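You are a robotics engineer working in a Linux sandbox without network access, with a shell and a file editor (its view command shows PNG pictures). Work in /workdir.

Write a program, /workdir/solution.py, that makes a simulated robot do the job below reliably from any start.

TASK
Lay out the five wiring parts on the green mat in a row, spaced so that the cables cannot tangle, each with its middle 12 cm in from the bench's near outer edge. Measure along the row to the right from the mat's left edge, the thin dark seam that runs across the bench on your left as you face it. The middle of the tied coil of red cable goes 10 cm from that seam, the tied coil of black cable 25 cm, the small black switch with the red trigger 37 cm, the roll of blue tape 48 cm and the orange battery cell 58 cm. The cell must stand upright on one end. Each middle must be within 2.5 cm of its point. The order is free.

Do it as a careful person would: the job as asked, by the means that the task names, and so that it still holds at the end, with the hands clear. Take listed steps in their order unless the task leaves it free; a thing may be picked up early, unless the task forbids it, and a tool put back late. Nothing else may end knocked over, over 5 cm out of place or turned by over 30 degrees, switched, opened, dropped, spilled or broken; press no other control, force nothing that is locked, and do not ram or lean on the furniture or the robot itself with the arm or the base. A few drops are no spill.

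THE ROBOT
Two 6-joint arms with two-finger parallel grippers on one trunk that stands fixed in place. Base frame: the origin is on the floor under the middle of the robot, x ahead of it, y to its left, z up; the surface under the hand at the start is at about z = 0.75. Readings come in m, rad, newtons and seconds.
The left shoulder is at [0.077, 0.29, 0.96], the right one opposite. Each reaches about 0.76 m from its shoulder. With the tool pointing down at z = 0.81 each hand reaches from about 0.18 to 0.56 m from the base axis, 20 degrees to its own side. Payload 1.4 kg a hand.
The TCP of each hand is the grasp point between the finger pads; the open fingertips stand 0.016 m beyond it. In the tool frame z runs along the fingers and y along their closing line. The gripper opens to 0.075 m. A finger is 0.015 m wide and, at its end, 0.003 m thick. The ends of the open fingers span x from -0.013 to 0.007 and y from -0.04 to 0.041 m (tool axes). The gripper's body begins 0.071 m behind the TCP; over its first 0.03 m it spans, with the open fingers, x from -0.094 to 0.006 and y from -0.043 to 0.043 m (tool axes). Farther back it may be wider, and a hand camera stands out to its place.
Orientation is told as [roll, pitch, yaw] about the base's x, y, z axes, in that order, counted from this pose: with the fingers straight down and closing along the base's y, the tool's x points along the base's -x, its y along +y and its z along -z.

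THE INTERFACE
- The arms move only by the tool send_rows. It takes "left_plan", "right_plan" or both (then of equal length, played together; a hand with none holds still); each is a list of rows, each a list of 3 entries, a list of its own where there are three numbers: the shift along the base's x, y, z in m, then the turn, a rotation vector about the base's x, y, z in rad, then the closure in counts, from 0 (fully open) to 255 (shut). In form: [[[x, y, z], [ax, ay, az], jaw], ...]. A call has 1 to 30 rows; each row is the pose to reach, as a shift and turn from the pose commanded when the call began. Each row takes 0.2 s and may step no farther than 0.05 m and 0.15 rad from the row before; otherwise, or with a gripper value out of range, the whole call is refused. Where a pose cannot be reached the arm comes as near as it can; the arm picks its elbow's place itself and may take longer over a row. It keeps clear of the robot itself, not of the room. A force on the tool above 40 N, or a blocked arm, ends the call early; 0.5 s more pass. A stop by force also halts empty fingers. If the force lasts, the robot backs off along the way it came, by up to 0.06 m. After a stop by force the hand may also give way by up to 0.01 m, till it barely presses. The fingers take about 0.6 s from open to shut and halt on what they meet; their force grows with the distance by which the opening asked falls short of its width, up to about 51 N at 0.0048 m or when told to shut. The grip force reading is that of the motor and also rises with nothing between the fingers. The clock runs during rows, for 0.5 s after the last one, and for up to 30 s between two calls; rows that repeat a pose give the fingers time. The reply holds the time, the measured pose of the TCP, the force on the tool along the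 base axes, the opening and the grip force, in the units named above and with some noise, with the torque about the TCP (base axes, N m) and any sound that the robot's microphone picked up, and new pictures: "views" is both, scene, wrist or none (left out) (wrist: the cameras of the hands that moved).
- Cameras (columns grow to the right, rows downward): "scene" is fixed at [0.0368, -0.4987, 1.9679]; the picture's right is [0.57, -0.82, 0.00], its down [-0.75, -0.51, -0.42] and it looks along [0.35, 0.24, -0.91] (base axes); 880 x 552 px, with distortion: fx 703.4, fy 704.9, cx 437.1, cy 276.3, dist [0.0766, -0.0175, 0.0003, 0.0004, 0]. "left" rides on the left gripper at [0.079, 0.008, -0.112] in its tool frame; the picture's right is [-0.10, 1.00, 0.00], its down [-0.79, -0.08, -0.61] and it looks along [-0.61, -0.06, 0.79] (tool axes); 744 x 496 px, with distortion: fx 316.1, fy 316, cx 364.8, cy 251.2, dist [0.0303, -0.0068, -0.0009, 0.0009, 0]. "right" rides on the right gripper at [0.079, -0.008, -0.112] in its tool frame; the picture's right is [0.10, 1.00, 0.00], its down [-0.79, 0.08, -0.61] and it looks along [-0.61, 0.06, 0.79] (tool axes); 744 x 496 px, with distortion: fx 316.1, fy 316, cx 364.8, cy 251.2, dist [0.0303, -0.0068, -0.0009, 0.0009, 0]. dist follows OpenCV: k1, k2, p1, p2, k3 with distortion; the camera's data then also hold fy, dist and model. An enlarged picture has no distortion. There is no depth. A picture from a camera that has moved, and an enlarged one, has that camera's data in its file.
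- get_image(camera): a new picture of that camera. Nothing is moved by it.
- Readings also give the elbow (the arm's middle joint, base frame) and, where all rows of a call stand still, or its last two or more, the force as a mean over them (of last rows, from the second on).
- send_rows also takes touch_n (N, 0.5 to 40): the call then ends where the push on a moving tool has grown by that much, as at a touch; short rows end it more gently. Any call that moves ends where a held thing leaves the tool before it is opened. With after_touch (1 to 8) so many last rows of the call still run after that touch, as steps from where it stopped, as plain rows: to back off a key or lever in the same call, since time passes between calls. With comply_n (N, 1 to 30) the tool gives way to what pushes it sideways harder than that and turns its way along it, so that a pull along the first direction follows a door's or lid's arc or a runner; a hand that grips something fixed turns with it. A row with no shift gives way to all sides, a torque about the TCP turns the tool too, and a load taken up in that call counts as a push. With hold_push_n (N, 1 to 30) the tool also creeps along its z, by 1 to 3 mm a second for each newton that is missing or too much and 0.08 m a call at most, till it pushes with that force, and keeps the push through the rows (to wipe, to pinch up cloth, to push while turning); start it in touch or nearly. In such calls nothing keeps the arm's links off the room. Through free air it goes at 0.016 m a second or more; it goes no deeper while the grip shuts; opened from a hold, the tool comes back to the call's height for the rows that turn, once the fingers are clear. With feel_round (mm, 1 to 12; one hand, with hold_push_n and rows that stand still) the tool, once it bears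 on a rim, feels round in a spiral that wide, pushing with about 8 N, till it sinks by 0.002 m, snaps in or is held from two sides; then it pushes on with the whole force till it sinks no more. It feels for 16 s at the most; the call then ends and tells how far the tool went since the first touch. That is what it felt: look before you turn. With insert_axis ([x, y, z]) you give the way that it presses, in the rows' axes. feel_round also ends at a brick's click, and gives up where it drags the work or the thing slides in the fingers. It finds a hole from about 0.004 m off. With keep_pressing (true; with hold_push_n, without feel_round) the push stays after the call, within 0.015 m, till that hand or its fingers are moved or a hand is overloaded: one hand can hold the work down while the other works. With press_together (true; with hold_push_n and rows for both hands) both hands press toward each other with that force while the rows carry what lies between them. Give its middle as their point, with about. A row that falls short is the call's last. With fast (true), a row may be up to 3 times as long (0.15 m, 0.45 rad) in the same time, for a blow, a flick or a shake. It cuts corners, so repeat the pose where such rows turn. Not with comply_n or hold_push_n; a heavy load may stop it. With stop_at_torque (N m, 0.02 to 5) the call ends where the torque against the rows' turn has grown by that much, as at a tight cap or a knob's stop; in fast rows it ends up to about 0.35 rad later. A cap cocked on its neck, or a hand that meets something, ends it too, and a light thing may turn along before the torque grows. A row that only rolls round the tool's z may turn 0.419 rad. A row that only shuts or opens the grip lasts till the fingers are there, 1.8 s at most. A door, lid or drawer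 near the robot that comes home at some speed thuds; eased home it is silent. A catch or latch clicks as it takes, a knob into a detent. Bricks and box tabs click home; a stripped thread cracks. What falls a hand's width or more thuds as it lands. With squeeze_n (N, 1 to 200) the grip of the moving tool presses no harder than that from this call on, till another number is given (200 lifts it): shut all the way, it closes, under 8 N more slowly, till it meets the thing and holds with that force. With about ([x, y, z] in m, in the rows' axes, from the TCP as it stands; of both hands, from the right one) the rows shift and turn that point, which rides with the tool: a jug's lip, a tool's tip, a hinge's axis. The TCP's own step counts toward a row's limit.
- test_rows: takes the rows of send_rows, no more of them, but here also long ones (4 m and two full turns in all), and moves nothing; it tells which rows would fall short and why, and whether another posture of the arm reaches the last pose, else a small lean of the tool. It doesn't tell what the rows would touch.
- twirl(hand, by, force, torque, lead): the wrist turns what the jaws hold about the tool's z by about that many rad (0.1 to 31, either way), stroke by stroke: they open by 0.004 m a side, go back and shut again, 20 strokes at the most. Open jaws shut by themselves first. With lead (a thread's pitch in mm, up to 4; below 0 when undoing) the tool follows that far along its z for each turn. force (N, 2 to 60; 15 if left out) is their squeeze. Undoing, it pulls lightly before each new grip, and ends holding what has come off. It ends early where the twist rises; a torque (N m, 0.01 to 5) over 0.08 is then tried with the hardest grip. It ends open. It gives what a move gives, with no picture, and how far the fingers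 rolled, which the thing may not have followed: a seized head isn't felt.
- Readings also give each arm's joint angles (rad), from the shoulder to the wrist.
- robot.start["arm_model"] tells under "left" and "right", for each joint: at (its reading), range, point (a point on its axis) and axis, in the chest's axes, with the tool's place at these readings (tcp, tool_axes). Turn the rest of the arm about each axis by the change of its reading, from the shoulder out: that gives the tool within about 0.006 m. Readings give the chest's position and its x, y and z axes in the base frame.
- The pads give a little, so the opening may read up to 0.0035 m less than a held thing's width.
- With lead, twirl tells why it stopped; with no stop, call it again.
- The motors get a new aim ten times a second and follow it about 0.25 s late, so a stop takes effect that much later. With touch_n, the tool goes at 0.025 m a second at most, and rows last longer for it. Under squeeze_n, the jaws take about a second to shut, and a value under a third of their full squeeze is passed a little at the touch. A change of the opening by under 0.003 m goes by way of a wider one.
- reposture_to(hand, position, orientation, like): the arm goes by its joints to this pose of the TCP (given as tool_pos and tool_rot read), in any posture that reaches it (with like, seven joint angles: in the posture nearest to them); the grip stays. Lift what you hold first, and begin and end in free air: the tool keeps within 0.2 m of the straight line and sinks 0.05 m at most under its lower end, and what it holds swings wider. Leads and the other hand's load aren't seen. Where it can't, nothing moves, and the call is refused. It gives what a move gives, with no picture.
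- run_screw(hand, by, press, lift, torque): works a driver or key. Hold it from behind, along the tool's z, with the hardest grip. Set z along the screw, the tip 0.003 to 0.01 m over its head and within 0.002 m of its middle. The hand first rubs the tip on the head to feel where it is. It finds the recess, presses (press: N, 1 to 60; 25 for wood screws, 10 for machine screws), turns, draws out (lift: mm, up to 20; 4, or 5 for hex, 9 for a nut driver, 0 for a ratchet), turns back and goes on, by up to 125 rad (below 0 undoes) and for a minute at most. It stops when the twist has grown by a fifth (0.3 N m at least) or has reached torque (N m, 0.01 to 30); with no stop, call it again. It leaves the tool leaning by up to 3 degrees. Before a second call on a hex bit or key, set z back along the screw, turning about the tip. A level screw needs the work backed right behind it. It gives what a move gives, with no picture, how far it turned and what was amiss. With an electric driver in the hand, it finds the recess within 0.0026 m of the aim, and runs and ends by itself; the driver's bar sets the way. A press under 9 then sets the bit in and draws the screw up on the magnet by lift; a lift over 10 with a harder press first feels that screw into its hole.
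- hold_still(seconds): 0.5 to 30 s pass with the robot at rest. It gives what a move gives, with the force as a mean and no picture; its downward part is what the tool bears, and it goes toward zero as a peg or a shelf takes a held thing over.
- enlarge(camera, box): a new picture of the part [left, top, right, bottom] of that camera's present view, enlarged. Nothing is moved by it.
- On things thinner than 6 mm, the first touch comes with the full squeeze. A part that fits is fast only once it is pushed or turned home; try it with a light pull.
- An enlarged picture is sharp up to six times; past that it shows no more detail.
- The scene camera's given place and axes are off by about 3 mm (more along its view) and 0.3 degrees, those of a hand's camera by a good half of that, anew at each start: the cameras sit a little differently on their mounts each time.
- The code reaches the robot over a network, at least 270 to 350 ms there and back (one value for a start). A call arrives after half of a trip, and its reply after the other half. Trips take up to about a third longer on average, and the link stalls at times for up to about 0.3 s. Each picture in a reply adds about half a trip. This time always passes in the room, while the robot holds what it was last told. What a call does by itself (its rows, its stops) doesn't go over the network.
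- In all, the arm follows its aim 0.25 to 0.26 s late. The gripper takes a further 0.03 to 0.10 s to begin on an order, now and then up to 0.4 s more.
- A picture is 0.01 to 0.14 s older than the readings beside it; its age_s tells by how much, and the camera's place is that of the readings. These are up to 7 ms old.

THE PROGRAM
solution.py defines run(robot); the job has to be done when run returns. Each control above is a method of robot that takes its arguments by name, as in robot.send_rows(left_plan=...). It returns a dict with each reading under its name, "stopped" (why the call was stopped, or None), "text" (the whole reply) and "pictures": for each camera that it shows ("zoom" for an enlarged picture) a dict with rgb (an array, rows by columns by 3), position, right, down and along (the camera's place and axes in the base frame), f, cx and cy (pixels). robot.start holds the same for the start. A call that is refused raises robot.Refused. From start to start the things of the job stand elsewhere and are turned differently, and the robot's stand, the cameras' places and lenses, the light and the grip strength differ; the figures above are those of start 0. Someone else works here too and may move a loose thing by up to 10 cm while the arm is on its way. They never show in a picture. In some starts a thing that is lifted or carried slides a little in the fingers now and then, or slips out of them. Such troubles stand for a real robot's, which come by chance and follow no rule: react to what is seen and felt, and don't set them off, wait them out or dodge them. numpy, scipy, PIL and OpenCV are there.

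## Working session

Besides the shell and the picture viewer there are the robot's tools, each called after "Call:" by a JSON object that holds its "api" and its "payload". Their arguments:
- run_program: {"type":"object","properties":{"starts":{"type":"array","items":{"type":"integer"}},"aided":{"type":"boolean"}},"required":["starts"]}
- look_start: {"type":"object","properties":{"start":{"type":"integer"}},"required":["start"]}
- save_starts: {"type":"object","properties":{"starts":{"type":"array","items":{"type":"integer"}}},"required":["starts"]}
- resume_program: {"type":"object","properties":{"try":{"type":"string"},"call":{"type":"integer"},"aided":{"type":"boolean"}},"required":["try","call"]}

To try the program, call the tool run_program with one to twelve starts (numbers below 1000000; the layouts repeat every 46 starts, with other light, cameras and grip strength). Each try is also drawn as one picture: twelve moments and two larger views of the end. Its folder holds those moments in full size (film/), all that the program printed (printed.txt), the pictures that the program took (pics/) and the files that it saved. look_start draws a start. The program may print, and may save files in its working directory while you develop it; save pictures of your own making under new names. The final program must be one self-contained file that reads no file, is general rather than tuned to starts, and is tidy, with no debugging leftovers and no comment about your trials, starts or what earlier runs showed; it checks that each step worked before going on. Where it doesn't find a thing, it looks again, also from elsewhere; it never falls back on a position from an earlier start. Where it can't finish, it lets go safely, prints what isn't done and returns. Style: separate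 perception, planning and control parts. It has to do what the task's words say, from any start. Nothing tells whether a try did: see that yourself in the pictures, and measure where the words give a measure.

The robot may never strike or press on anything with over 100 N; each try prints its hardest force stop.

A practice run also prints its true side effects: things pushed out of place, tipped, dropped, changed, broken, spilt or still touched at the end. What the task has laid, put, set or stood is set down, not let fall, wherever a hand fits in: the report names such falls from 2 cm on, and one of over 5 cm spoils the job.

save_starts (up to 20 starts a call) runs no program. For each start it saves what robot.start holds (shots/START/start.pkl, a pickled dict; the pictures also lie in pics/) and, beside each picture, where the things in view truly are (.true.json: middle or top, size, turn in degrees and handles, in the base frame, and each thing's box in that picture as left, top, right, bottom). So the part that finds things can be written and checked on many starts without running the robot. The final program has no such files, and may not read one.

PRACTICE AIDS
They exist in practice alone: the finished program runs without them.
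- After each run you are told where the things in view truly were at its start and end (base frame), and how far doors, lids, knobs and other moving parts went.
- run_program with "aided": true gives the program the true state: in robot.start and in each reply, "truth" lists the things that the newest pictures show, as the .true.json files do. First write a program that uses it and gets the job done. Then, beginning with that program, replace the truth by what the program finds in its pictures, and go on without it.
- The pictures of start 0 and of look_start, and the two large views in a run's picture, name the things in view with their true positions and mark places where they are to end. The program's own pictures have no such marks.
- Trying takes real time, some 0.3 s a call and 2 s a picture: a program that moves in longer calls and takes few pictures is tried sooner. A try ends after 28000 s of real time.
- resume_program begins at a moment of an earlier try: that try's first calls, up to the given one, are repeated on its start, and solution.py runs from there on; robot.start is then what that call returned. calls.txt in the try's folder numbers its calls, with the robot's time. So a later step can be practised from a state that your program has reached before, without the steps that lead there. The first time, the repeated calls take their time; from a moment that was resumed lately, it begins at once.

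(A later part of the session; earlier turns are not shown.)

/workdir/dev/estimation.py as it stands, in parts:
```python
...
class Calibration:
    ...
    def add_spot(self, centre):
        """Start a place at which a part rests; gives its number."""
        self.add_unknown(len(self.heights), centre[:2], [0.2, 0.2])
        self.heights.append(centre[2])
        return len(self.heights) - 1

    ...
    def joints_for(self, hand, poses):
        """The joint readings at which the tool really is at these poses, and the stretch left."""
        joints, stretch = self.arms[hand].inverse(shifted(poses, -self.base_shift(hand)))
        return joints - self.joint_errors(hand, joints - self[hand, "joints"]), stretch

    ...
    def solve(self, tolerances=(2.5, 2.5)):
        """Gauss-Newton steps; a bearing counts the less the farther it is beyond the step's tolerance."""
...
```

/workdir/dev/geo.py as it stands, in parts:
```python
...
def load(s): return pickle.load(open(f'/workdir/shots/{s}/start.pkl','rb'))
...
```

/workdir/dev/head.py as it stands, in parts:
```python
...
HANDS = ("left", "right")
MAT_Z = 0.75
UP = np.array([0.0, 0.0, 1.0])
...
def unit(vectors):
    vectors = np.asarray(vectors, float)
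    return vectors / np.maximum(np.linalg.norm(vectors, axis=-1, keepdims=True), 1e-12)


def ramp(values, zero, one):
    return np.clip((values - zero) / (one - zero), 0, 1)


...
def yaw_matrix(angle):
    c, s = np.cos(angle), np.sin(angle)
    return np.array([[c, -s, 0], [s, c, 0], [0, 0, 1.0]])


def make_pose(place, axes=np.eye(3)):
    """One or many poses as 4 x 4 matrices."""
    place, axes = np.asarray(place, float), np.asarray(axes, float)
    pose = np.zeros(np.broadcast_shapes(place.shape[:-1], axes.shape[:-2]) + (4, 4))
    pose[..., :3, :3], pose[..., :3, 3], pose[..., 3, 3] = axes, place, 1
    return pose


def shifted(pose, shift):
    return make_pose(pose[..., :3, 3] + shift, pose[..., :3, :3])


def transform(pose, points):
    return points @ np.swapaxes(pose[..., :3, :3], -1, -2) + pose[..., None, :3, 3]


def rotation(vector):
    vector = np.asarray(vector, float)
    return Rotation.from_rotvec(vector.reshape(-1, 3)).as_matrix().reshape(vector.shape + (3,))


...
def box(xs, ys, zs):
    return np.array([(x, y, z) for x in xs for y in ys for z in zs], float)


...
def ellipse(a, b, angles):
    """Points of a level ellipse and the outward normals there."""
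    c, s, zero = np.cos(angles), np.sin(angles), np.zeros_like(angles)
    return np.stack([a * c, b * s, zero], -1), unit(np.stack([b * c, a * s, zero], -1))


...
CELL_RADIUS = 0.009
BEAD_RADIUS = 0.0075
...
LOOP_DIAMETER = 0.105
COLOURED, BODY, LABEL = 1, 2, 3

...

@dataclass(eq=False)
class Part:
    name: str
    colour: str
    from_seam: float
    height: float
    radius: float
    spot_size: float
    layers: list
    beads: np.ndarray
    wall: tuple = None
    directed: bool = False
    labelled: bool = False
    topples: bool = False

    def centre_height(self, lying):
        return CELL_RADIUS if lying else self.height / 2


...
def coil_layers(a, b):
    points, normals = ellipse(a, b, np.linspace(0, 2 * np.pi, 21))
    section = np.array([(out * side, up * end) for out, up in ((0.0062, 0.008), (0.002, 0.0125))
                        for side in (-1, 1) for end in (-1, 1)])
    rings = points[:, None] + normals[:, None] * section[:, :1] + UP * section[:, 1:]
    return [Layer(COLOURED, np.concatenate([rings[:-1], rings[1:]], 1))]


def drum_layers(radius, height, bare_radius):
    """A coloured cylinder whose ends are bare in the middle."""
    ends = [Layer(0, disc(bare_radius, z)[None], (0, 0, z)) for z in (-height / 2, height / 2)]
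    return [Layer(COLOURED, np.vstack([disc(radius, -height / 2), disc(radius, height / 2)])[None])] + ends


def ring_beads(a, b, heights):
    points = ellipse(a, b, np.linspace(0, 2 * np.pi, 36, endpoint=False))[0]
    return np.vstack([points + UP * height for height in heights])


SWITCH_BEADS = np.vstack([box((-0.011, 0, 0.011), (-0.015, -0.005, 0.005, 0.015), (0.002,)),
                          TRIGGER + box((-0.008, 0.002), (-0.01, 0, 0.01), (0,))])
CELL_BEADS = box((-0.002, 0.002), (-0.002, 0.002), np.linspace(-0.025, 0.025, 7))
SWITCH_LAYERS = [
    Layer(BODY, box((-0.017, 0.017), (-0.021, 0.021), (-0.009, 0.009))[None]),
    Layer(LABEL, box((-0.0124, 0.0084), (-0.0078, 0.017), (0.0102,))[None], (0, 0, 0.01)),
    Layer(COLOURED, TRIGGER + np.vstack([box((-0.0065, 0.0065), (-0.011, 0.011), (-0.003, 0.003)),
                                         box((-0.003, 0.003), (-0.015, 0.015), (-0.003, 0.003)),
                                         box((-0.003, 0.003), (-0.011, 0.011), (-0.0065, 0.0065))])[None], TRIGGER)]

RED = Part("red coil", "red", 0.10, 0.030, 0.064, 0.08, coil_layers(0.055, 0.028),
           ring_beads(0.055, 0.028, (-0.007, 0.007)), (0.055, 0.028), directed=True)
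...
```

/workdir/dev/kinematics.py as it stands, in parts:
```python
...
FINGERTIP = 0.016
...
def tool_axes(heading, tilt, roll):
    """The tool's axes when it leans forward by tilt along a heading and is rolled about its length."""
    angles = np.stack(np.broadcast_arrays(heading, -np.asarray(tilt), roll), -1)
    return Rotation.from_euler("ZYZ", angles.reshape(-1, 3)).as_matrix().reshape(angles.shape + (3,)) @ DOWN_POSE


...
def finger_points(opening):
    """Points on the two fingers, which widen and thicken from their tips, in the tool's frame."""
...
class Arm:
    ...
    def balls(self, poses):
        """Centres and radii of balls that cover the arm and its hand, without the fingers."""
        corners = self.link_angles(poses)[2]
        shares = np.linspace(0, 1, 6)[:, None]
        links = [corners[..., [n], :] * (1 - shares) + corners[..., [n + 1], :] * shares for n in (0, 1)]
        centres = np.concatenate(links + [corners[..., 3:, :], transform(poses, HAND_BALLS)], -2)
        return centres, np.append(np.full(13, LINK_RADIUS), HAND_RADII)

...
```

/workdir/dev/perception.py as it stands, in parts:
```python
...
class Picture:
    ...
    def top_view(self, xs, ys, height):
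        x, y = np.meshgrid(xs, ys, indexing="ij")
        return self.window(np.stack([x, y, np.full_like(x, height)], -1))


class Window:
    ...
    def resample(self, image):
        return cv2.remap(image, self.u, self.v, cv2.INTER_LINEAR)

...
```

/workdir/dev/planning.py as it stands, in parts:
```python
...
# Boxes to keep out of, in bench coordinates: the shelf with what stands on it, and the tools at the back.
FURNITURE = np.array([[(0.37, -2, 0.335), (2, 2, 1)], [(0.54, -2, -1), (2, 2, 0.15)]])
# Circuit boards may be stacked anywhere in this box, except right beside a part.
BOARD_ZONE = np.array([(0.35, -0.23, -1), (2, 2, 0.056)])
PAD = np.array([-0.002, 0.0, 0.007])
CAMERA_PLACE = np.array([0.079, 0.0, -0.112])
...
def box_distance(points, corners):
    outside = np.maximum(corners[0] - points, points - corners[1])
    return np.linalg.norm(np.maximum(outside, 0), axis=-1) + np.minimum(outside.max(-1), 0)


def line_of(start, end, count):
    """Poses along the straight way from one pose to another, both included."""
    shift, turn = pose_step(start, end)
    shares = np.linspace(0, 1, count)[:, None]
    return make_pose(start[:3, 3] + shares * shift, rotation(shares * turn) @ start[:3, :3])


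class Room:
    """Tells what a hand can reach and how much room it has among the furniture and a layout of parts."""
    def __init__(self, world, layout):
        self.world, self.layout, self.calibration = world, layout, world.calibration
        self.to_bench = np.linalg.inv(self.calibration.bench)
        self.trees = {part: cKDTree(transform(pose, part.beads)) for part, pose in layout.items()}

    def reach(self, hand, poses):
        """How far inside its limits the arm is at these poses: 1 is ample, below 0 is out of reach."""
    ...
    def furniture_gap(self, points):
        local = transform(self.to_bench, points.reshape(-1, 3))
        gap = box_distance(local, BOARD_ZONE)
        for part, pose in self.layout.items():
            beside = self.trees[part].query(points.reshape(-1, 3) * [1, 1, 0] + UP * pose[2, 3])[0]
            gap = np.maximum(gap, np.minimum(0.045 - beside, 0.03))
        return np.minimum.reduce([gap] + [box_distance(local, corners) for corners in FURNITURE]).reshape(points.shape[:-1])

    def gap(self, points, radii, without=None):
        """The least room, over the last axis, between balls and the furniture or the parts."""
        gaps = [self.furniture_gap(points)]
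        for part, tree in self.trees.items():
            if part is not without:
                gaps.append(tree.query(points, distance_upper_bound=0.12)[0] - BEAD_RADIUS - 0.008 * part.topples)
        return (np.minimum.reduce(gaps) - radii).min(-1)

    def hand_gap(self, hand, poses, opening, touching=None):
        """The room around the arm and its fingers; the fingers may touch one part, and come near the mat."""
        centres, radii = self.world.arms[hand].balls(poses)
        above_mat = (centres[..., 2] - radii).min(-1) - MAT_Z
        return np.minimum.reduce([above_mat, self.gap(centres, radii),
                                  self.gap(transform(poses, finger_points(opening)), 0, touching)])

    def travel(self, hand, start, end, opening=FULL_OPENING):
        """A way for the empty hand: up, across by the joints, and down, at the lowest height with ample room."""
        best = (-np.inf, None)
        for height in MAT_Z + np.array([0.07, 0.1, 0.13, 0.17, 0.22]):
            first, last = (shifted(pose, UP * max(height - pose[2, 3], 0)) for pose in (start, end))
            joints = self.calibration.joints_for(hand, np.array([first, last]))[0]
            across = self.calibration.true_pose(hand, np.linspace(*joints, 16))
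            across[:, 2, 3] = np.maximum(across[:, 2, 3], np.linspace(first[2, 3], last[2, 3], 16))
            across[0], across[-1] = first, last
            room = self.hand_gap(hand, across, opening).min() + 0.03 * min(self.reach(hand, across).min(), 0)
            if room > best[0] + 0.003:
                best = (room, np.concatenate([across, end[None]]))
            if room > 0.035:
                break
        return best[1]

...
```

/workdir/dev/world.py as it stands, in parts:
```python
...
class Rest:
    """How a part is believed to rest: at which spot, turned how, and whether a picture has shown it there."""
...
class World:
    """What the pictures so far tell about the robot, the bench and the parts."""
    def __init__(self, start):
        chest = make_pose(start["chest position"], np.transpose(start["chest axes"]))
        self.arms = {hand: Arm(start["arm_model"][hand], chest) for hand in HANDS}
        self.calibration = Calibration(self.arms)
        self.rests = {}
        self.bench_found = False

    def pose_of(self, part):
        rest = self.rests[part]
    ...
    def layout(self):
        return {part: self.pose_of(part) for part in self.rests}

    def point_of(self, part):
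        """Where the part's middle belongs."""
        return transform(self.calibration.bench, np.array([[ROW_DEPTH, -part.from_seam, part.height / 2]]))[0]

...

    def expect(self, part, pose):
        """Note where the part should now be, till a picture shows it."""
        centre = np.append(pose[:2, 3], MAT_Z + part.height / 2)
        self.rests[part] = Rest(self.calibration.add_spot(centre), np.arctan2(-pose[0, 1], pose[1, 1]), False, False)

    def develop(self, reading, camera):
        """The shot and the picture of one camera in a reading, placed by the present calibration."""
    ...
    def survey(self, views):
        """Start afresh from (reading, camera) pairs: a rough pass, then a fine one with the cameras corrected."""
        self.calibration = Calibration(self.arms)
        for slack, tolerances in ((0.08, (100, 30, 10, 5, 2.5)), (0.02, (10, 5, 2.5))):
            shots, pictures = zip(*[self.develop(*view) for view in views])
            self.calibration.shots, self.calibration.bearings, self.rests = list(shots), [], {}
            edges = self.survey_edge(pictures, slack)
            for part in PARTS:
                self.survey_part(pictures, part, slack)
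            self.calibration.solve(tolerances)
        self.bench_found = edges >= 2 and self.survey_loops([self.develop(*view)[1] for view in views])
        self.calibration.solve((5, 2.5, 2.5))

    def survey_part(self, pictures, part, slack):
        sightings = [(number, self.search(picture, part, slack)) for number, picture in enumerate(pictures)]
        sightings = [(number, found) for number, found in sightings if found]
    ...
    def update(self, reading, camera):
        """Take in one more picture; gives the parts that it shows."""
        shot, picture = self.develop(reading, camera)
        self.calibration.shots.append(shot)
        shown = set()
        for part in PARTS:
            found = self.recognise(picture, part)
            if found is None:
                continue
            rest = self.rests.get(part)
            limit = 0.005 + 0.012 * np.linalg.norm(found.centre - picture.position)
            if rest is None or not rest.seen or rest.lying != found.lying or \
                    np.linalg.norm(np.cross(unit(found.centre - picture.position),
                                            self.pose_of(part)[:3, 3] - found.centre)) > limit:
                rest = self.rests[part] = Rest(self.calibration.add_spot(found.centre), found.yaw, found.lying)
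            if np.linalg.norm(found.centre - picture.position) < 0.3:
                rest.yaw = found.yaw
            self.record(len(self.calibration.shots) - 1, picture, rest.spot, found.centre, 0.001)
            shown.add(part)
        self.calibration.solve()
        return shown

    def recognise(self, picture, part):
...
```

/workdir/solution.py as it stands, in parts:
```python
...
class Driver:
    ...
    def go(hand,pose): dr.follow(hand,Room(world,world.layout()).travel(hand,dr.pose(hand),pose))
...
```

View /workdir/dev/b3.png

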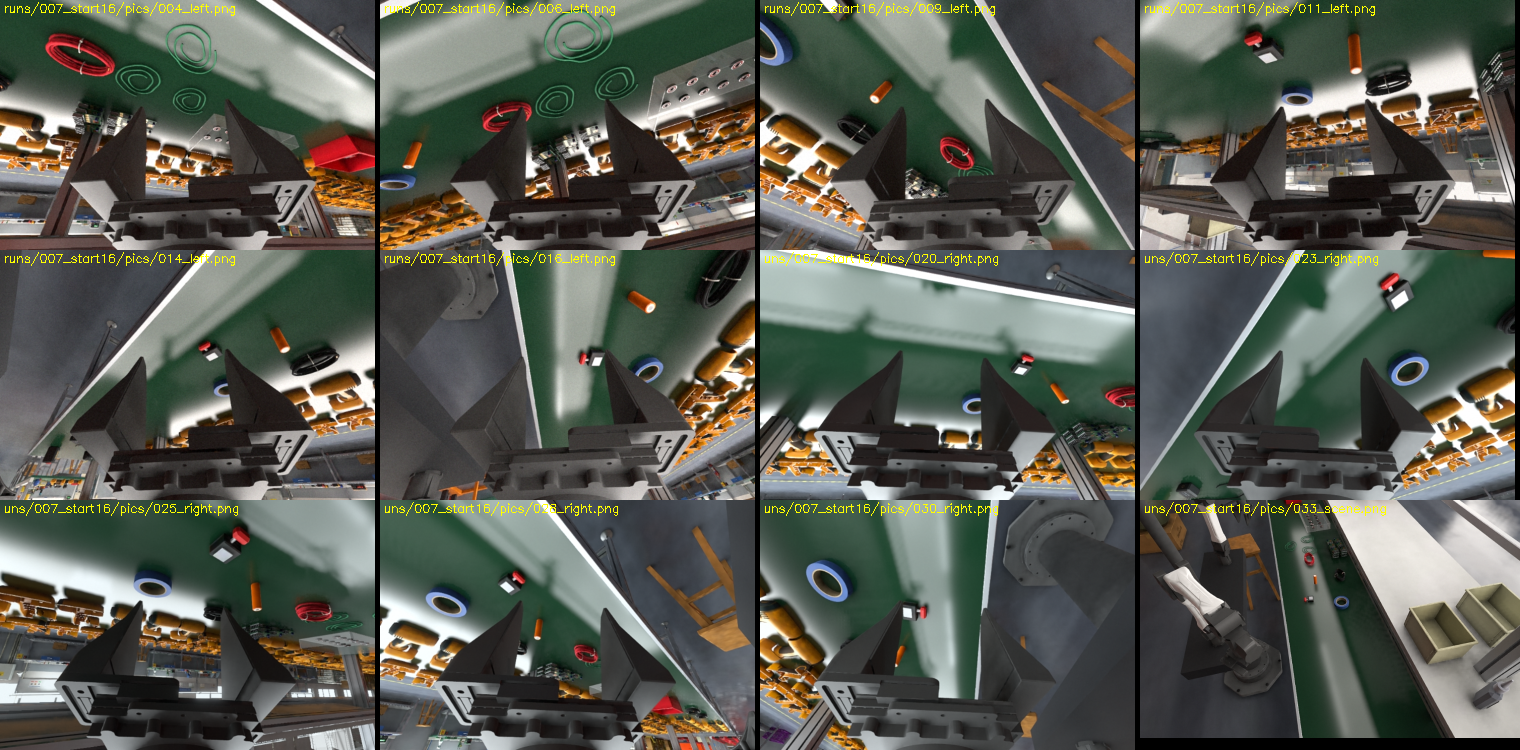

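```bash
cd /workdir/dev; cat > moves.py <<'E'
@dataclass
class Move:
    """One hand's plan to bring a part elsewhere: tool poses for taking, carrying and leaving it."""
    part: Part
    hand: str
    opening: float
    grasp: np.ndarray
    way: np.ndarray
    release: np.ndarray
    outcome: np.ndarray
    cost: float


def crowding(gap):
    """The cost of having little room; endless where there is none."""
    return np.where(gap > 0.002, np.maximum(0.02 / np.maximum(gap, 0.002) - 1, 0), np.inf)


def straining(reach):
    """The cost of being near the arm's limits; endless beyond them."""
    return np.where(reach > 0, (1 - reach) ** 2, np.inf)


def grip_places(part, pose):
    """Where the pads can meet a part: points, level closing directions and how much less good each is."""
    centre, angles = pose[:3, 3], np.linspace(0, 2 * np.pi, 24, endpoint=False)
    if part.wall:
        points, normals = ellipse(*part.wall, angles)
        costs = 25 * (np.linalg.norm(points, axis=1) - part.wall[1])
        points, normals = transform(pose, points), normals @ pose[:3, :3].T
    elif part.topples and pose[2, 2] > 0.5:
        normals = ellipse(1, 1, angles[:12])[1]
        points, costs = np.tile(centre + 0.013 * UP, (12, 1)), np.zeros(12)
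    else:
        points, normals, costs = (centre + 0.012 * part.topples * pose[:3, 2])[None], pose[None, :3, 1], np.zeros(1)
    return points, normals, costs


def grasps_of(part, pose):
    """Tool poses that hold a part, with their costs."""
    points, normals, costs = grip_places(part, pose)
    tilts = np.radians(np.arange(-50, 51, 5 if len(points) == 1 else 10))
    place, flip, tilt = box(range(len(points)), (-0.5, 0.5), tilts).T
    place = place.astype(int)
    axes = tool_axes(np.arctan2(normals[place, 1], normals[place, 0]) + flip * np.pi, tilt, 0.0)
    poses = make_pose(points[place] - axes @ PAD, axes)
    lowest = transform(poses, finger_points(0.0))[..., 2].min(-1)
    return shifted(poses, np.maximum(MAT_Z + 0.004 - lowest, 0)[:, None] * UP), costs[place] + 1.5 * tilt ** 2


def plan_way(room, part, hand, grasp, release):
    """The cheapest way to carry a part, low and around the others if there is room: (cost, tool poses)."""
    held = transform(np.linalg.inv(grasp) @ room.layout[part], part.beads)
    aside = unit(np.cross(UP, release[:3, 3] - grasp[:3, 3]))
    shares = np.linspace(0, 1, 25)
    bow = np.clip(np.minimum(shares, 1 - shares) * 3.5, 0, 1)[:, None]
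    options = [(lift_cost + 5 * abs(detour), lift, detour) for lift, lift_cost in LIFTS[part.topples]
               for detour in (0, -0.04, 0.04, -0.08, 0.08, -0.13, 0.13, -0.19, 0.19)]
    best = (np.inf, None)
    for cost, lift, detour in sorted(options):
        if cost + 0.3 >= best[0]:
            break
        way = shifted(line_of(grasp, release, len(shares)), lift * UP + bow * detour * aside)
        beads = transform(way, held)
        over_bench = transform(room.to_bench, way[:, :3, 3])[:, 0] + 0.1 * (bow[:, 0] < 1)
        if beads[..., 2].min() < MAT_Z + BEAD_RADIUS + 0.008 or over_bench.min() < 0.05:
            continue
        cost += 0.5 * straining(room.reach(hand, way).min() + 0.05)
        if cost < best[0]:
            gaps = np.minimum(room.hand_gap(hand, way, part.grip_width, part), room.gap(beads, BEAD_RADIUS, part))
            cost += crowding(gaps.min() + 0.004 * (gaps.min() > 0.004))
        if cost < best[0]:
            best = (cost, way)
    return best


def plan_carry(room, part, hand, target, near=None):
    """The best way for a hand to pick a part up and set it down at a target, or None; near favours one grasp."""
    poses = [room.layout[part]]
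    if poses[0][2, 2] < 0.5:
        poses.append(poses[0] @ make_pose(np.zeros(3), np.diag([1.0, -1, -1])))
    moves = [carry_from(Room(room.world, {**room.layout, part: pose}), part, hand, target, near) for pose in poses]
    return min(filter(None, moves), key=lambda move: move.cost, default=None)


def carry_from(room, part, hand, target, near):
    pose, opening = room.layout[part], part.opening
    grasps, costs = grasps_of(part, pose)
    if near is not None:
        costs = costs + 0.25 * np.linalg.norm(grasps[:, :3, :3] - near[:3, :3], axis=(1, 2))
    costs = costs + straining(room.reach(hand, grasps))
    grasps, costs = grasps[costs < np.inf], costs[costs < np.inf]
    if not len(grasps):
        return None
    outcomes = make_pose(target, rotation(np.linspace(0, 2 * np.pi, 24, endpoint=False)[:, None] * UP))
    releases = outcomes[None] @ np.linalg.inv(pose) @ grasps[:, None]
    turns = np.linalg.norm(releases[..., :3, :3] - grasps[:, None, :3, :3], axis=(2, 3))
    pair_costs = straining(room.reach(hand, releases)) + 0.12 * turns ** 2 + room.row_costs(part, outcomes)
    shortlist = np.argsort(costs + pair_costs.min(1))[:120]
    costs[np.setdiff1d(np.arange(len(costs)), shortlist)] = np.inf
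    costs[shortlist] += crowding(room.approach_gap(hand, grasps[shortlist], opening))
    best = None
    for index in np.argsort(costs + pair_costs.min(1))[:14]:
        totals = costs[index] + pair_costs[index]
        if totals.min() >= (best.cost - 0.3 if best else np.inf):
            break
        totals = totals + crowding(room.approach_gap(hand, releases[index], opening, part))
        for choice in np.argsort(totals)[:3]:
            if totals[choice] >= (best.cost - 0.3 if best else np.inf):
                break
            cost, way = plan_way(room, part, hand, grasps[index], releases[index, choice])
            if totals[choice] + cost < (best.cost if best else np.inf):
                best = Move(part, hand, opening, grasps[index], way, releases[index, choice], outcomes[choice],
                            totals[choice] + cost)
    return best


E
python - <<'E'
s=open('planning.py').read()
s=s.replace('''    def travel(self''','''    def approach_gap(self, hand, poses, opening, touching=None):
        """The room for coming straight down on these poses."""
        return np.minimum(self.hand_gap(hand, poses, opening, touching),
                          self.hand_gap(hand, shifted(poses, HOVER * UP), opening, touching))

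    def row_costs(self, part, outcomes):
        """How much a part at these poses would crowd the others, where they are and where they are to go."""
        beads = transform(outcomes, part.beads)
        costs = crowding(self.gap(beads, BEAD_RADIUS, part))
        for other in PARTS:
            if other is not part:
                apart = np.linalg.norm((beads - self.world.point_of(other))[..., :2], axis=-1).min(-1)
                costs = costs + 0.3 * ramp(apart - other.radius, 0.05, 0.0)
        return costs

    def travel(self''')
s=s.replace('''PAD = np''','''HOVER = 0.055
# Heights for carrying, with their costs: for the flat parts, and for the one that topples.
LIFTS = {False: ((0.025, 0), (0.045, 0.4), (0.085, 3)), True: ((0.015, 0), (0.045, 1.5), (0.07, 3))}
PAD = np''')
open('planning.py','w').write(s)
s=open('head.py').read()
i=s.index('@dataclass(eq=False)'); j=s.index('    def centre_height')
s=s[:i]+'''@dataclass(eq=False)
class Part:
    name: str
    from_seam: float        # its point in the row
    height: float
    radius: float           # how far it reaches out from its middle
    colour: str
    spot_size: float        # the size of its coloured patch
    layers: list            # its shape for matching
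    beads: np.ndarray       # its shape for keeping clear
    grip_width: float
    opening: float          # of the fingers, on their way down to it
    wall: tuple = None      # of a ring: the half axes of the wall's middle line
    directed: bool = False
    labelled: bool = False
    topples: bool = False

'''+s[j:]
i=s.index('RED = Part(')
s=s[:i]+'''RED = Part("red coil", 0.10, 0.030, 0.064, "red", 0.08, coil_layers(0.055, 0.028),
           ring_beads(0.055, 0.028, (-0.007, 0.007)), 0.014, 0.04, (0.055, 0.028), directed=True)
BLACK = Part("black coil", 0.25, 0.030, 0.057, "black", 0.075, coil_layers(0.048, 0.0255),
             ring_beads(0.048, 0.0255, (-0.007, 0.007)), 0.014, 0.04, (0.048, 0.0255), directed=True)
SWITCH = Part("switch", 0.37, 0.018, 0.042, "red", 0.018, SWITCH_LAYERS, SWITCH_BEADS, 0.042, 0.072,
              directed=True, labelled=True)
TAPE = Part("tape", 0.48, 0.020, 0.046, "blue", 0.08, drum_layers(0.045, 0.02, 0.032),
            ring_beads(0.0375, 0.0375, (0.002,)), 0.014, 0.044, (0.0375, 0.0375))
CELL = Part("cell", 0.58, 0.065, 0.034, "orange", 0.025, drum_layers(CELL_RADIUS, 0.065, 0.007), CELL_BEADS, 0.018, 0.062,
            topples=True)
PARTS = (RED, BLACK, SWITCH, TAPE, CELL)


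'''
open('head.py','w').write(s)
E
cat > build.sh <<'E'
cd /workdir/dev; cat head.py kinematics.py perception.py estimation.py world.py planning.py moves.py control.py "$@" > ../solution.py
E
cat > pl.py <<'E'
import pickle,sys,time
exec(''.join(open(f+'.py').read() for f in('head','kinematics','perception','estimation','world','planning','moves')))
from geo import load
np.set_printoptions(precision=3,suppress=True,linewidth=170)
LAY=pickle.load(open('lay.pkl','rb')); NM=dict(red=RED,black=BLACK,switch=SWITCH,tape=TAPE,cell=CELL)
def world_of(s):
    w=World(load(s)); ex,sy,T=LAY[s]; w.calibration['bench'][:]=ex,sy,0
    for n,p in NM.items(): w.rests[p]=Rest(w.calibration.add_spot(T[n][0]),T[n][1],False)
    return w
def desc(m):
    z=m.grasp[:3,2]; return '%s c%.1f tilt%.0f lift%.0f'%(m.hand[0],m.cost,np.degrees(np.arccos(-z[2])),(m.way[0][2,3]-m.grasp[2,3])*1000)
if __name__=='__main__':
  for s in range(20):
    w=world_of(s); room=Room(w,w.layout()); t=time.time(); out=[]
    for p in PARTS:
        ms=[m for m in (plan_carry(room,p,h,w.point_of(p)) for h in HANDS) if m]
        out.append(p.name[:3]+':'+(desc(min(ms,key=lambda m:m.cost)) if ms else '-'))
    print(s,' | '.join(out),'%.1fs'%(time.time()-t))
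E
python pl.py
```

```text
0 red:l c0.9 tilt10 lift25 | bla:- | swi:r c0.6 tilt0 lift25 | tap:r c1.2 tilt20 lift25 | cel:r c0.5 tilt0 lift15 0.8s
1 red:l c0.9 tilt10 lift25 | bla:- | swi:r c0.6 tilt0 lift25 | tap:r c2.1 tilt40 lift25 | cel:r c0.7 tilt20 lift15 0.4s
2 red:l c0.9 tilt10 lift25 | bla:r c4.5 tilt40 lift45 | swi:r c0.5 tilt0 lift25 | tap:- | cel:r c0.8 tilt0 lift15 0.7s
3 red:l c0.9 tilt10 lift25 | bla:- | swi:r c0.6 tilt10 lift25 | tap:r c1.4 tilt30 lift25 | cel:r c0.5 tilt0 lift15 0.5s
4 red:l c0.9 tilt10 lift25 | bla:- | swi:r c0.6 tilt0 lift25 | tap:r c1.4 tilt30 lift25 | cel:r c0.7 tilt0 lift15 0.8s
5 red:l c0.9 tilt10 lift25 | bla:- | swi:r c0.6 tilt0 lift25 | tap:r c1.2 tilt20 lift25 | cel:r c0.6 tilt10 lift15 0.5s
6 red:l c0.9 tilt10 lift25 | bla:l c2.1 tilt40 lift25 | swi:r c0.6 tilt0 lift25 | tap:- | cel:r c2.2 tilt0 lift45 3.4s
7 red:l c0.9 tilt10 lift25 | bla:- | swi:- | tap:- | cel:r c1.0 tilt0 lift15 3.6s
8 red:l c0.9 tilt10 lift25 | bla:- | swi:r c0.6 tilt0 lift25 | tap:- | cel:r c4.0 tilt10 lift15 2.9s
9 red:l c0.9 tilt10 lift25 | bla:- | swi:r c1.3 tilt5 lift25 | tap:r c1.8 tilt30 lift25 | cel:r c0.6 tilt0 lift15 0.6s
10 red:l c0.9 tilt10 lift25 | bla:- | swi:r c3.5 tiltnan lift85 | tap:r c7.7 tilt30 lift25 | cel:r c1.9 tilt0 lift15 6.8s
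11 red:l c0.9 tilt10 lift25 | bla:- | swi:r c0.5 tilt0 lift25 | tap:r c1.2 tilt20 lift25 | cel:r c0.7 tilt0 lift15 0.9s
12 red:l c1.0 tilt20 lift25 | bla:- | swi:r c0.9 tilt0 lift25 | tap:- | cel:r c0.7 tilt0 lift15 0.5s
13 red:l c0.9 tilt10 lift25 | bla:- | swi:l c0.7 tilt0 lift25 | tap:r c2.3 tilt20 lift25 | cel:r c0.5 tilt10 lift15 0.7s
14 red:l c0.9 tilt10 lift25 | bla:l c1.2 tilt20 lift25 | swi:r c0.7 tilt5 lift25 | tap:r c1.2 tilt20 lift25 | cel:r c0.5 tilt0 lift15 0.8s
15 red:l c0.9 tilt10 lift25 | bla:- | swi:r c0.6 tilt0 lift25 | tap:r c1.6 tilt30 lift25 | cel:r c0.5 tilt0 lift15 0.7s
16 red:l c0.9 tilt10 lift25 | bla:- | swi:r c0.7 tilt20 lift25 | tap:r c3.7 tilt50 lift25 | cel:r c1.9 tilt50 lift15 0.5s
17 red:l c0.9 tilt10 lift25 | bla:r c1.7 tilt20 lift25 | swi:r c0.5 tilt5 lift25 | tap:- | cel:r c0.5 tilt0 lift15 0.9s
18 red:l c2.3 tilt10 lift25 | bla:r c4.7 tilt50 lift25 | swi:r c0.6 tilt0 lift25 | tap:r c1.2 tilt20 lift25 | cel:r c0.7 tilt10 lift15 1.2s
19 red:l c0.9 tilt10 lift25 | bla:l c1.8 tilt30 lift25 | swi:r c1.9 tilt0 lift25 | tap:- | cel:- 1.3s/workdir/dev/pl.py:11: RuntimeWarning: invalid value encountered in arccos
  z=m.grasp[:3,2]; return '%s c%.1f tilt%.0f lift%.0f'%(m.hand[0],m.cost,np.degrees(np.arccos(-z[2])),(m.way[0][2,3]-m.grasp[2,3])*1000)
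```

```bash
cd /workdir/dev; cat >> moves.py <<'E'
def plan_hook(room, part, hand, near=None):
    """The best way to put the shut fingertips into a ring's hole: (cost, tool pose)."""
    centre = room.layout[part][:3, 3]
    outward = unit((centre - room.world.arms[hand].base) * [1, 1, 0])
    swing, tilt, roll = np.radians(box((-15, 0, 15), range(20, 71, 5), range(-90, 91, 15))).T
    axes = tool_axes(np.arctan2(outward[1], outward[0]) + swing, tilt, roll)
    fingers = transform(make_pose(np.zeros(3), axes), finger_points(0.0))
    lowest = fingers[np.arange(len(axes)), fingers[..., 2].argmin(1)]
    tips = axes[:, :, 2] * FINGERTIP * [1, 1, 0] + lowest * UP
    ahead, bite = box(np.arange(-0.016, 0.017, 0.004), (0,), (0.7, 0.5, 0.3))[:, [0, 2]].T
    places = np.append(centre[:2], MAT_Z) + ahead[:, None] * outward + (1 - bite[:, None]) * part.height * UP
    poses = make_pose(places[:, None] - tips, axes).reshape(-1, 4, 4)
    costs = (2 * tilt ** 2 + 0.3 * roll ** 2 + swing ** 2 + 4 * (0.7 - bite[:, None])).ravel()
    if near is not None:
        costs = costs + 0.5 * np.linalg.norm(poses[:, :3, :3] - near[:3, :3], axis=(1, 2))
    costs = costs + straining(room.reach(hand, poses))
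    shortlist = np.flatnonzero(costs < np.inf)
    if not len(shortlist):
        return np.inf, None
    into_ring = room.trees[part].query(transform(poses[shortlist], finger_points(0.0)[:60]))[0].min(-1) - BEAD_RADIUS
    costs = costs[shortlist] + np.where(into_ring > -0.001, ramp(into_ring, 0.005, -0.001), np.inf)
    order = np.argsort(costs)[:150]
    poses = poses[shortlist[order]]
    costs = costs[order] + 0.5 * crowding(room.approach_gap(hand, poses, 0.0, part))
    return costs.min(), poses[costs.argmin()]


def plan_drag(room, part, hand, near=None):
    """The best way to draw a ring nearer with the fingertips in its hole, or None."""
    hook_cost, hook = plan_hook(room, part, hand, near)
    if hook_cost == np.inf:
        return None
    pose, best = room.layout[part], None
    bases = np.array([arm.base[:2] for arm in room.world.arms.values()])
    home = bases[np.linalg.norm(bases - room.world.point_of(part)[:2], axis=1).argmin()]
    before = np.linalg.norm(bases - pose[:2, 3], axis=1).min()
    backward = -unit(hook[:3, 2] * [1, 1, 0])
    for turn, length, _ in box(np.radians(range(-45, 46, 15)), (0.05, 0.08, 0.11, 0.14, 0.17, 0.2), (0,)):
        shifts = np.linspace(0, length, 10)[:, None] * (yaw_matrix(turn) @ backward)
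        way, ring = shifted(hook, shifts * (1 + 0.008 / length)), shifted(pose, shifts)
        after = np.linalg.norm(bases - ring[-1, :2, 3], axis=1).min()
        cost = hook_cost + turn ** 2 + 25 * max(np.linalg.norm(ring[-1, :2, 3] - home) - 0.52, 0) + 2 * length
        if after > before - 0.035 or room.reach(hand, way).min() <= 0 or (best and cost >= best.cost):
            continue
        gaps = np.minimum(room.hand_gap(hand, way, 0.0, part), room.gap(transform(ring, part.beads), BEAD_RADIUS, part))
        cost += crowding(gaps[1:].min()) + 2 * crowding(gaps[-1] / 2)
        if cost < (best.cost if best else np.inf):
            best = Move(part, hand, 0.0, hook, way, way[-1], ring[-1], cost)
    return best


E
cat >> pl.py <<'E'
E
cat > pl2.py <<'E'
from pl import *
for s in range(20):
    w=world_of(s); L=w.layout(); out=[]; t=time.time()
    for lay in (L,{BLACK:L[BLACK]}):
      room=Room(w,lay)
      for h in HANDS:
        m=plan_drag(room,BLACK,h)
        if m:
            q=w.calibration.joints_for(h,m.grasp)[0]
            out.append('%s c%.1f tilt%.0f roll%.0f z%.3f d%s'%(h[0],m.cost,np.degrees(np.arccos(-m.grasp[2,2])),np.degrees(q[5]),m.grasp[2,3],((m.outcome-L[BLACK])[:2,3]*100).round().astype(int)))
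      out.append('|')
    print(s,*out,'%.1fs'%(time.time()-t))
E
python pl2.py
```

```text
0 l c1.1 tilt35 roll-0 z0.776 d[-11   3] r c1.2 tilt30 roll0 z0.776 d[-17   0] | l c1.0 tilt35 roll-0 z0.776 d[-9  6] r c1.0 tilt30 roll0 z0.776 d[-14  -3] | 1.2s
1 | | 0.7s
2 l c3.2 tilt45 roll43 z0.775 d[-20  -4] r c3.4 tilt35 roll0 z0.776 d[-10  -4] | l c1.9 tilt45 roll43 z0.775 d[-14   9] r c1.4 tilt35 roll0 z0.776 d[-17   2] | 1.1s
3 l c6.6 tilt45 roll70 z0.774 d[-4  3] r c13.9 tilt65 roll-67 z0.783 d[-14 -15] | l c4.0 tilt50 roll29 z0.774 d[-16   5] r c10.2 tilt65 roll-67 z0.783 d[-19  -6] | 1.0s
4 | | 0.8s
5 | | 0.8s
6 l c1.4 tilt30 roll14 z0.776 d[-17  -2] r c2.3 tilt45 roll28 z0.775 d[-14 -10] | l c1.1 tilt30 roll14 z0.776 d[-16   7] r c2.3 tilt45 roll28 z0.775 d[-14 -10] | 1.3s
7 | | 0.4s
8 l c2.9 tilt40 roll-56 z0.775 d[-19   7] r c7.6 tilt55 roll69 z0.773 d[-7  4] | l c2.3 tilt40 roll-56 z0.775 d[-17   2] r c4.1 tilt55 roll69 z0.773 d[-16  -5] | 1.1s
9 l c8.5 tilt50 roll-29 z0.774 d[-13  -5] r c11.0 tilt55 roll69 z0.773 d[-8  0] | l c6.2 tilt50 roll-29 z0.774 d[-17  -2] r c5.8 tilt55 roll69 z0.773 d[-19  -5] | 1.1s
10 l c4.5 tilt55 roll69 z0.773 d[-19   5] r c4.7 tilt50 roll29 z0.774 d[-20   3] | l c4.4 tilt55 roll69 z0.773 d[-17  10] r c4.7 tilt50 roll29 z0.774 d[-18   8] | 0.9s
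11 l c7.3 tilt55 roll54 z0.773 d[-20   3] r c4.5 tilt55 roll58 z0.773 d[-20   2] | l c7.2 tilt55 roll54 z0.773 d[-20   3] r c4.5 tilt55 roll58 z0.773 d[-20   2] | 0.9s
12 l c7.2 tilt50 roll55 z0.774 d[-9 -6] r c7.6 tilt50 roll99 z0.772 d[-5 -1] | l c3.8 tilt50 roll55 z0.774 d[-20  -2] r c4.5 tilt55 roll58 z0.773 d[-20  -4] | 1.1s
13 l c12.5 tilt45 roll-14 z0.775 d[-10  -5] r c17.2 tilt60 roll68 z0.772 d[-7 -4] | l c6.8 tilt45 roll-14 z0.775 d[-18  -9] r c10.0 tilt60 roll68 z0.772 d[-17 -11] | 1.1s
14 l c0.3 tilt20 roll-0 z0.776 d[-4  2] r c0.7 tilt30 roll0 z0.776 d[-6 -5] | l c0.3 tilt20 roll-0 z0.776 d[-4  2] r c0.7 tilt30 roll0 z0.776 d[-6 -5] | 1.1s
15 r c26.0 tilt60 roll58 z0.772 d[-4 -7] | r c12.7 tilt60 roll58 z0.772 d[-6 -9] | 1.1s
16 | | 0.6s
17 l c10.0 tilt35 roll-42 z0.776 d[-9  7] r c0.7 tilt20 roll-0 z0.776 d[-17  -3] | l c1.2 tilt35 roll-42 z0.776 d[-9  7] r c0.7 tilt20 roll-0 z0.776 d[-17  -3] | 1.1s
18 l c2.8 tilt40 roll14 z0.775 d[-16  -6] r c3.0 tilt45 roll-0 z0.775 d[-16  -4] | l c2.3 tilt40 roll14 z0.775 d[-20  -1] r c3.0 tilt45 roll-0 z0.775 d[-16  -4] | 1.2s
19 l c0.6 tilt25 roll14 z0.776 d[-7  3] r c1.9 tilt40 roll14 z0.775 d[-5  1] | l c0.6 tilt25 roll14 z0.776 d[-7  3] r c1.3 tilt40 roll14 z0.775 d[-8 -3] | 1.2s
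```

```bash
cd /workdir/dev; python - <<'E'
s=open('planning.py').read()
i=s.index('        local = transform(self.to_bench'); j=s.index('    def gap(')
s=s[:i]+'''        local = transform(self.to_bench, points.reshape(-1, 3))
        return np.minimum.reduce([box_distance(local, corners) for corners in self.boxes]).reshape(points.shape[:-1])

'''+s[j:]
s=s.replace('''        self.trees = {''','''        self.boxes = FURNITURE + [np.array([(BOARDS_DEPTH, world.boards_begin, -1), (2, 2, BOARDS_HEIGHT)])]
        self.trees = {''')
i=s.index('FURNITURE = '); j=s.index('HOVER')
s=s[:i]+'''FURNITURE = [np.array([(0.37, -2, 0.335), (2, 2, 1)]), np.array([(0.54, -2, -1), (2, 2, 0.15)])]
'''+s[j:]
open('planning.py','w').write(s)
s=open('head.py').read()
s=s.replace('''COLOURED, BODY''','''# Stacks of circuit boards stand this far in, somewhere to the left of BOARDS_BEGIN and of any part that lies as deep.
BOARDS_DEPTH, BOARDS_BEGIN, BOARDS_HEIGHT = 0.35, -0.23, 0.056
COLOURED, BODY''')
open('head.py','w').write(s)
s=open('world.py').read()
s=s.replace('''        self.bench_found = False
''','''        self.bench_found = False
        self.boards_begin = BOARDS_BEGIN
''')
s=s.replace('''    def expect(self''','''    def limit_boards(self):
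        """Where a part lies, no boards stand."""
        for part, pose in self.layout().items():
            beads = transform(np.linalg.inv(self.calibration.bench) @ pose, part.beads)
            if beads[:, 0].max() > BOARDS_DEPTH - 0.02:
                self.boards_begin = max(self.boards_begin, beads[:, 1].max() + 0.03)

    def expect(self''')
s=s.replace('''        self.calibration.solve((5, 2.5, 2.5))
''','''        self.calibration.solve((5, 2.5, 2.5))
        if self.bench_found:
            self.limit_boards()
''').replace('''        self.calibration.solve()
''','''        self.calibration.solve()
        self.limit_boards()
''')
open('world.py','w').write(s)
s=open('pl.py').read()
s=s.replace("    return w\n","    w.limit_boards(); return w\n").replace("np.arccos(-z[2])","np.arccos(min(-z[2],1))")
open('pl.py','w').write(s)
E
python pl2.py | cut -d'|' -f2 | cat -n
```

```text
     1	 l c1.0 tilt35 roll-0 z0.776 d[-9  6] r c1.0 tilt30 roll0 z0.776 d[-14  -3] 
     2	 l c5.1 tilt50 roll-29 z0.774 d[-20   0] 
     3	 l c1.9 tilt45 roll43 z0.775 d[-14   9] r c1.4 tilt35 roll0 z0.776 d[-17   2] 
     4	 l c4.0 tilt50 roll29 z0.774 d[-16   5] r c10.2 tilt65 roll-67 z0.783 d[-19  -6] 
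     5	 l c2.7 tilt45 roll14 z0.775 d[-17   1] r c10.2 tilt65 roll-67 z0.783 d[-19  -6] 
     6	 l c2.6 tilt45 roll14 z0.775 d[-14   0] r c10.7 tilt65 roll-67 z0.783 d[-16  -6] 
     7	 l c0.8 tilt30 roll-0 z0.776 d[-7  3] r c2.1 tilt45 roll28 z0.775 d[-10  -4] 
     8	 
     9	 l c1.8 tilt40 roll-56 z0.775 d[-14   1] r c3.9 tilt55 roll69 z0.773 d[-14   0] 
    10	 l c4.2 tilt50 roll-29 z0.774 d[-17   2] r c4.2 tilt55 roll69 z0.773 d[-17   0] 
    11	 l c4.4 tilt55 roll69 z0.773 d[-17  10] r c4.7 tilt50 roll29 z0.774 d[-18   8] 
    12	 l c7.2 tilt55 roll54 z0.773 d[-20   3] r c4.5 tilt55 roll58 z0.773 d[-20   2] 
    13	 l c3.8 tilt50 roll55 z0.774 d[-20  -2] r c4.1 tilt55 roll58 z0.773 d[-20   1] 
    14	 l c2.4 tilt45 roll-14 z0.775 d[-14   1] r c8.5 tilt60 roll68 z0.772 d[-16  -5] 
    15	 l c0.3 tilt20 roll-0 z0.776 d[-4  2] r c0.7 tilt30 roll0 z0.776 d[-6 -5] 
    16	 l c9.1 tilt50 roll40 z0.774 d[-20  -3] r c8.1 tilt60 roll58 z0.772 d[-20   1] 
    17	 l c6.4 tilt55 roll84 z0.772 d[-20   0] 
    18	 l c1.2 tilt35 roll-42 z0.776 d[-9  7] r c0.7 tilt20 roll-0 z0.776 d[-17  -3] 
    19	 l c1.2 tilt40 roll14 z0.775 d[-10   5] r c2.5 tilt45 roll-0 z0.775 d[-16  -4] 
    20	 l c0.6 tilt25 roll14 z0.776 d[-7  3] r c1.3 tilt40 roll14 z0.775 d[-8 -3] 
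```

```bash
cd /workdir/dev; cat > pl3.py <<'E'
from pl import *
w=world_of(7); L=w.layout(); room=Room(w,{BLACK:L[BLACK]}); hand='left'; part=BLACK
print(plan_hook(room,BLACK,'left')[0], w.boards_begin)
centre=L[BLACK][:3,3]; outward=unit((centre-w.arms[hand].base)*[1,1,0])
for tilt in (55,60,65,70):
  for roll in (30,45,60,75,90):
    best=None
    for swing in (-15,-7,0,7,15):
     for sg in (1,-1):
      axes=tool_axes(np.arctan2(outward[1],outward[0])+np.radians(swing),np.radians(tilt),sg*np.radians(roll))
      f=transform(make_pose(np.zeros(3),axes),finger_points(0.)); tip=axes[:,2]*FINGERTIP*[1,1,0]+f[:,2].min()*UP
      P=make_pose(np.append(centre[:2],MAT_Z+.018)-tip,axes); q,st=w.calibration.joints_for(hand,P)
      c,r=w.arms[hand].balls(P)
      o=(st,swing,sg,(c[:,2]-r).min()-MAT_Z,room.gap(c,r),room.hand_gap(hand,shifted(P,HOVER*UP),0.,part),room.trees[part].query(transform(P,finger_points(0.)))[0].min()-BEAD_RADIUS)
      if best is None or o>best: best=o
    print(tilt,roll,np.array(best))
E
python pl3.py
```

```text
inf -0.19199999999999998
55 30 [-0.006 -7.    -1.     0.016 -0.013  0.023  0.001]
55 45 [ -0.001 -15.     -1.      0.024  -0.027   0.023   0.001]
55 60 [  0.006 -15.     -1.      0.035  -0.021   0.034   0.   ]
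55 75 [  0.012 -15.     -1.      0.027  -0.007   0.04    0.001]
55 90 [  0.018 -15.     -1.      0.02    0.      0.028  -0.003]
60 30 [ 0.008 -7.    -1.     0.003 -0.012  0.013 -0.001]
60 45 [  0.012 -15.     -1.      0.012  -0.03    0.011  -0.001]
60 60 [  0.018 -15.     -1.      0.024  -0.032   0.023  -0.002]
60 75 [  0.023 -15.     -1.      0.017  -0.018   0.032  -0.001]
60 90 [  0.028 -15.     -1.      0.01   -0.002   0.019  -0.004]
65 30 [ 0.02  -7.    -1.    -0.01  -0.011  0.003 -0.003]
65 45 [ 0.023 -7.    -1.    -0.001 -0.024  0.002 -0.003]
65 60 [  0.028 -15.     -1.      0.012  -0.039   0.011  -0.004]
65 75 [  0.032 -15.     -1.      0.007  -0.029   0.024  -0.003]
65 90 [  0.035 -15.     -1.     -0.001  -0.012   0.011  -0.004]
70 30 [ 0.029 -7.    -1.    -0.022 -0.012 -0.008 -0.005]
70 45 [ 0.032 -7.    -1.    -0.013 -0.023 -0.008 -0.004]
70 60 [  0.035 -15.     -1.     -0.     -0.039  -0.001  -0.005]
70 75 [  0.038 -15.     -1.     -0.004  -0.041   0.014  -0.005]
70 90 [  0.04  -15.     -1.     -0.011  -0.022   0.005  -0.004]
```

```bash
cd /workdir/dev; cat > rp.py <<'E'
import pickle,sys,time
exec(''.join(open(f+'.py').read() for f in('head','kinematics','perception','estimation','world','planning','moves')))
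from geo import load
np.set_printoptions(precision=3,suppress=True,linewidth=170)
def replay(run,n=14):
    V=pickle.load(open(f'/workdir/runs/{run}/log.pkl','rb')); w=World(V[0][0]); w.survey(V[:n]); return w,V
def bright(im): return np.clip((im/255.)**.6*290,0,255).astype(np.uint8)
E
cat > t17.py <<'E'
from rp import *
rows=[]
for run in ('007_start7','007_start16'):
    t=time.time(); w,V=replay(run); print(time.time()-t); ex,sy,_=w.calibration['bench']; tiles=[]
    for k in (2,3,4,5,6,10,11,13):
        p=w.develop(*V[k])[1]; xs=np.arange(ex+.55,ex+.25,-.0015); ys=np.arange(sy+.15,sy-.35,-.0015)
        v=p.top_view(xs,ys,MAT_Z); im=bright(v.resample(p.rgb)*(.3+.7*v.usable[...,None]))
        for x in(.35,.42): cv2.line(im,(0,int((.55-x)/.0015)),(20,int((.55-x)/.0015)),(255,0,0))
        for y in(0,-.1,-.2): cv2.line(im,(int((.15-y)/.0015),180),(int((.15-y)/.0015),200),(255,0,0))
        tiles.append(im)
    rows+=[np.hstack(tiles[:4]),np.hstack(tiles[4:])]
cv2.imwrite('b4.png',np.vstack(rows)[...,::-1])
E
python t17.py
```

```text
8.121182680130005
6.739041328430176
```

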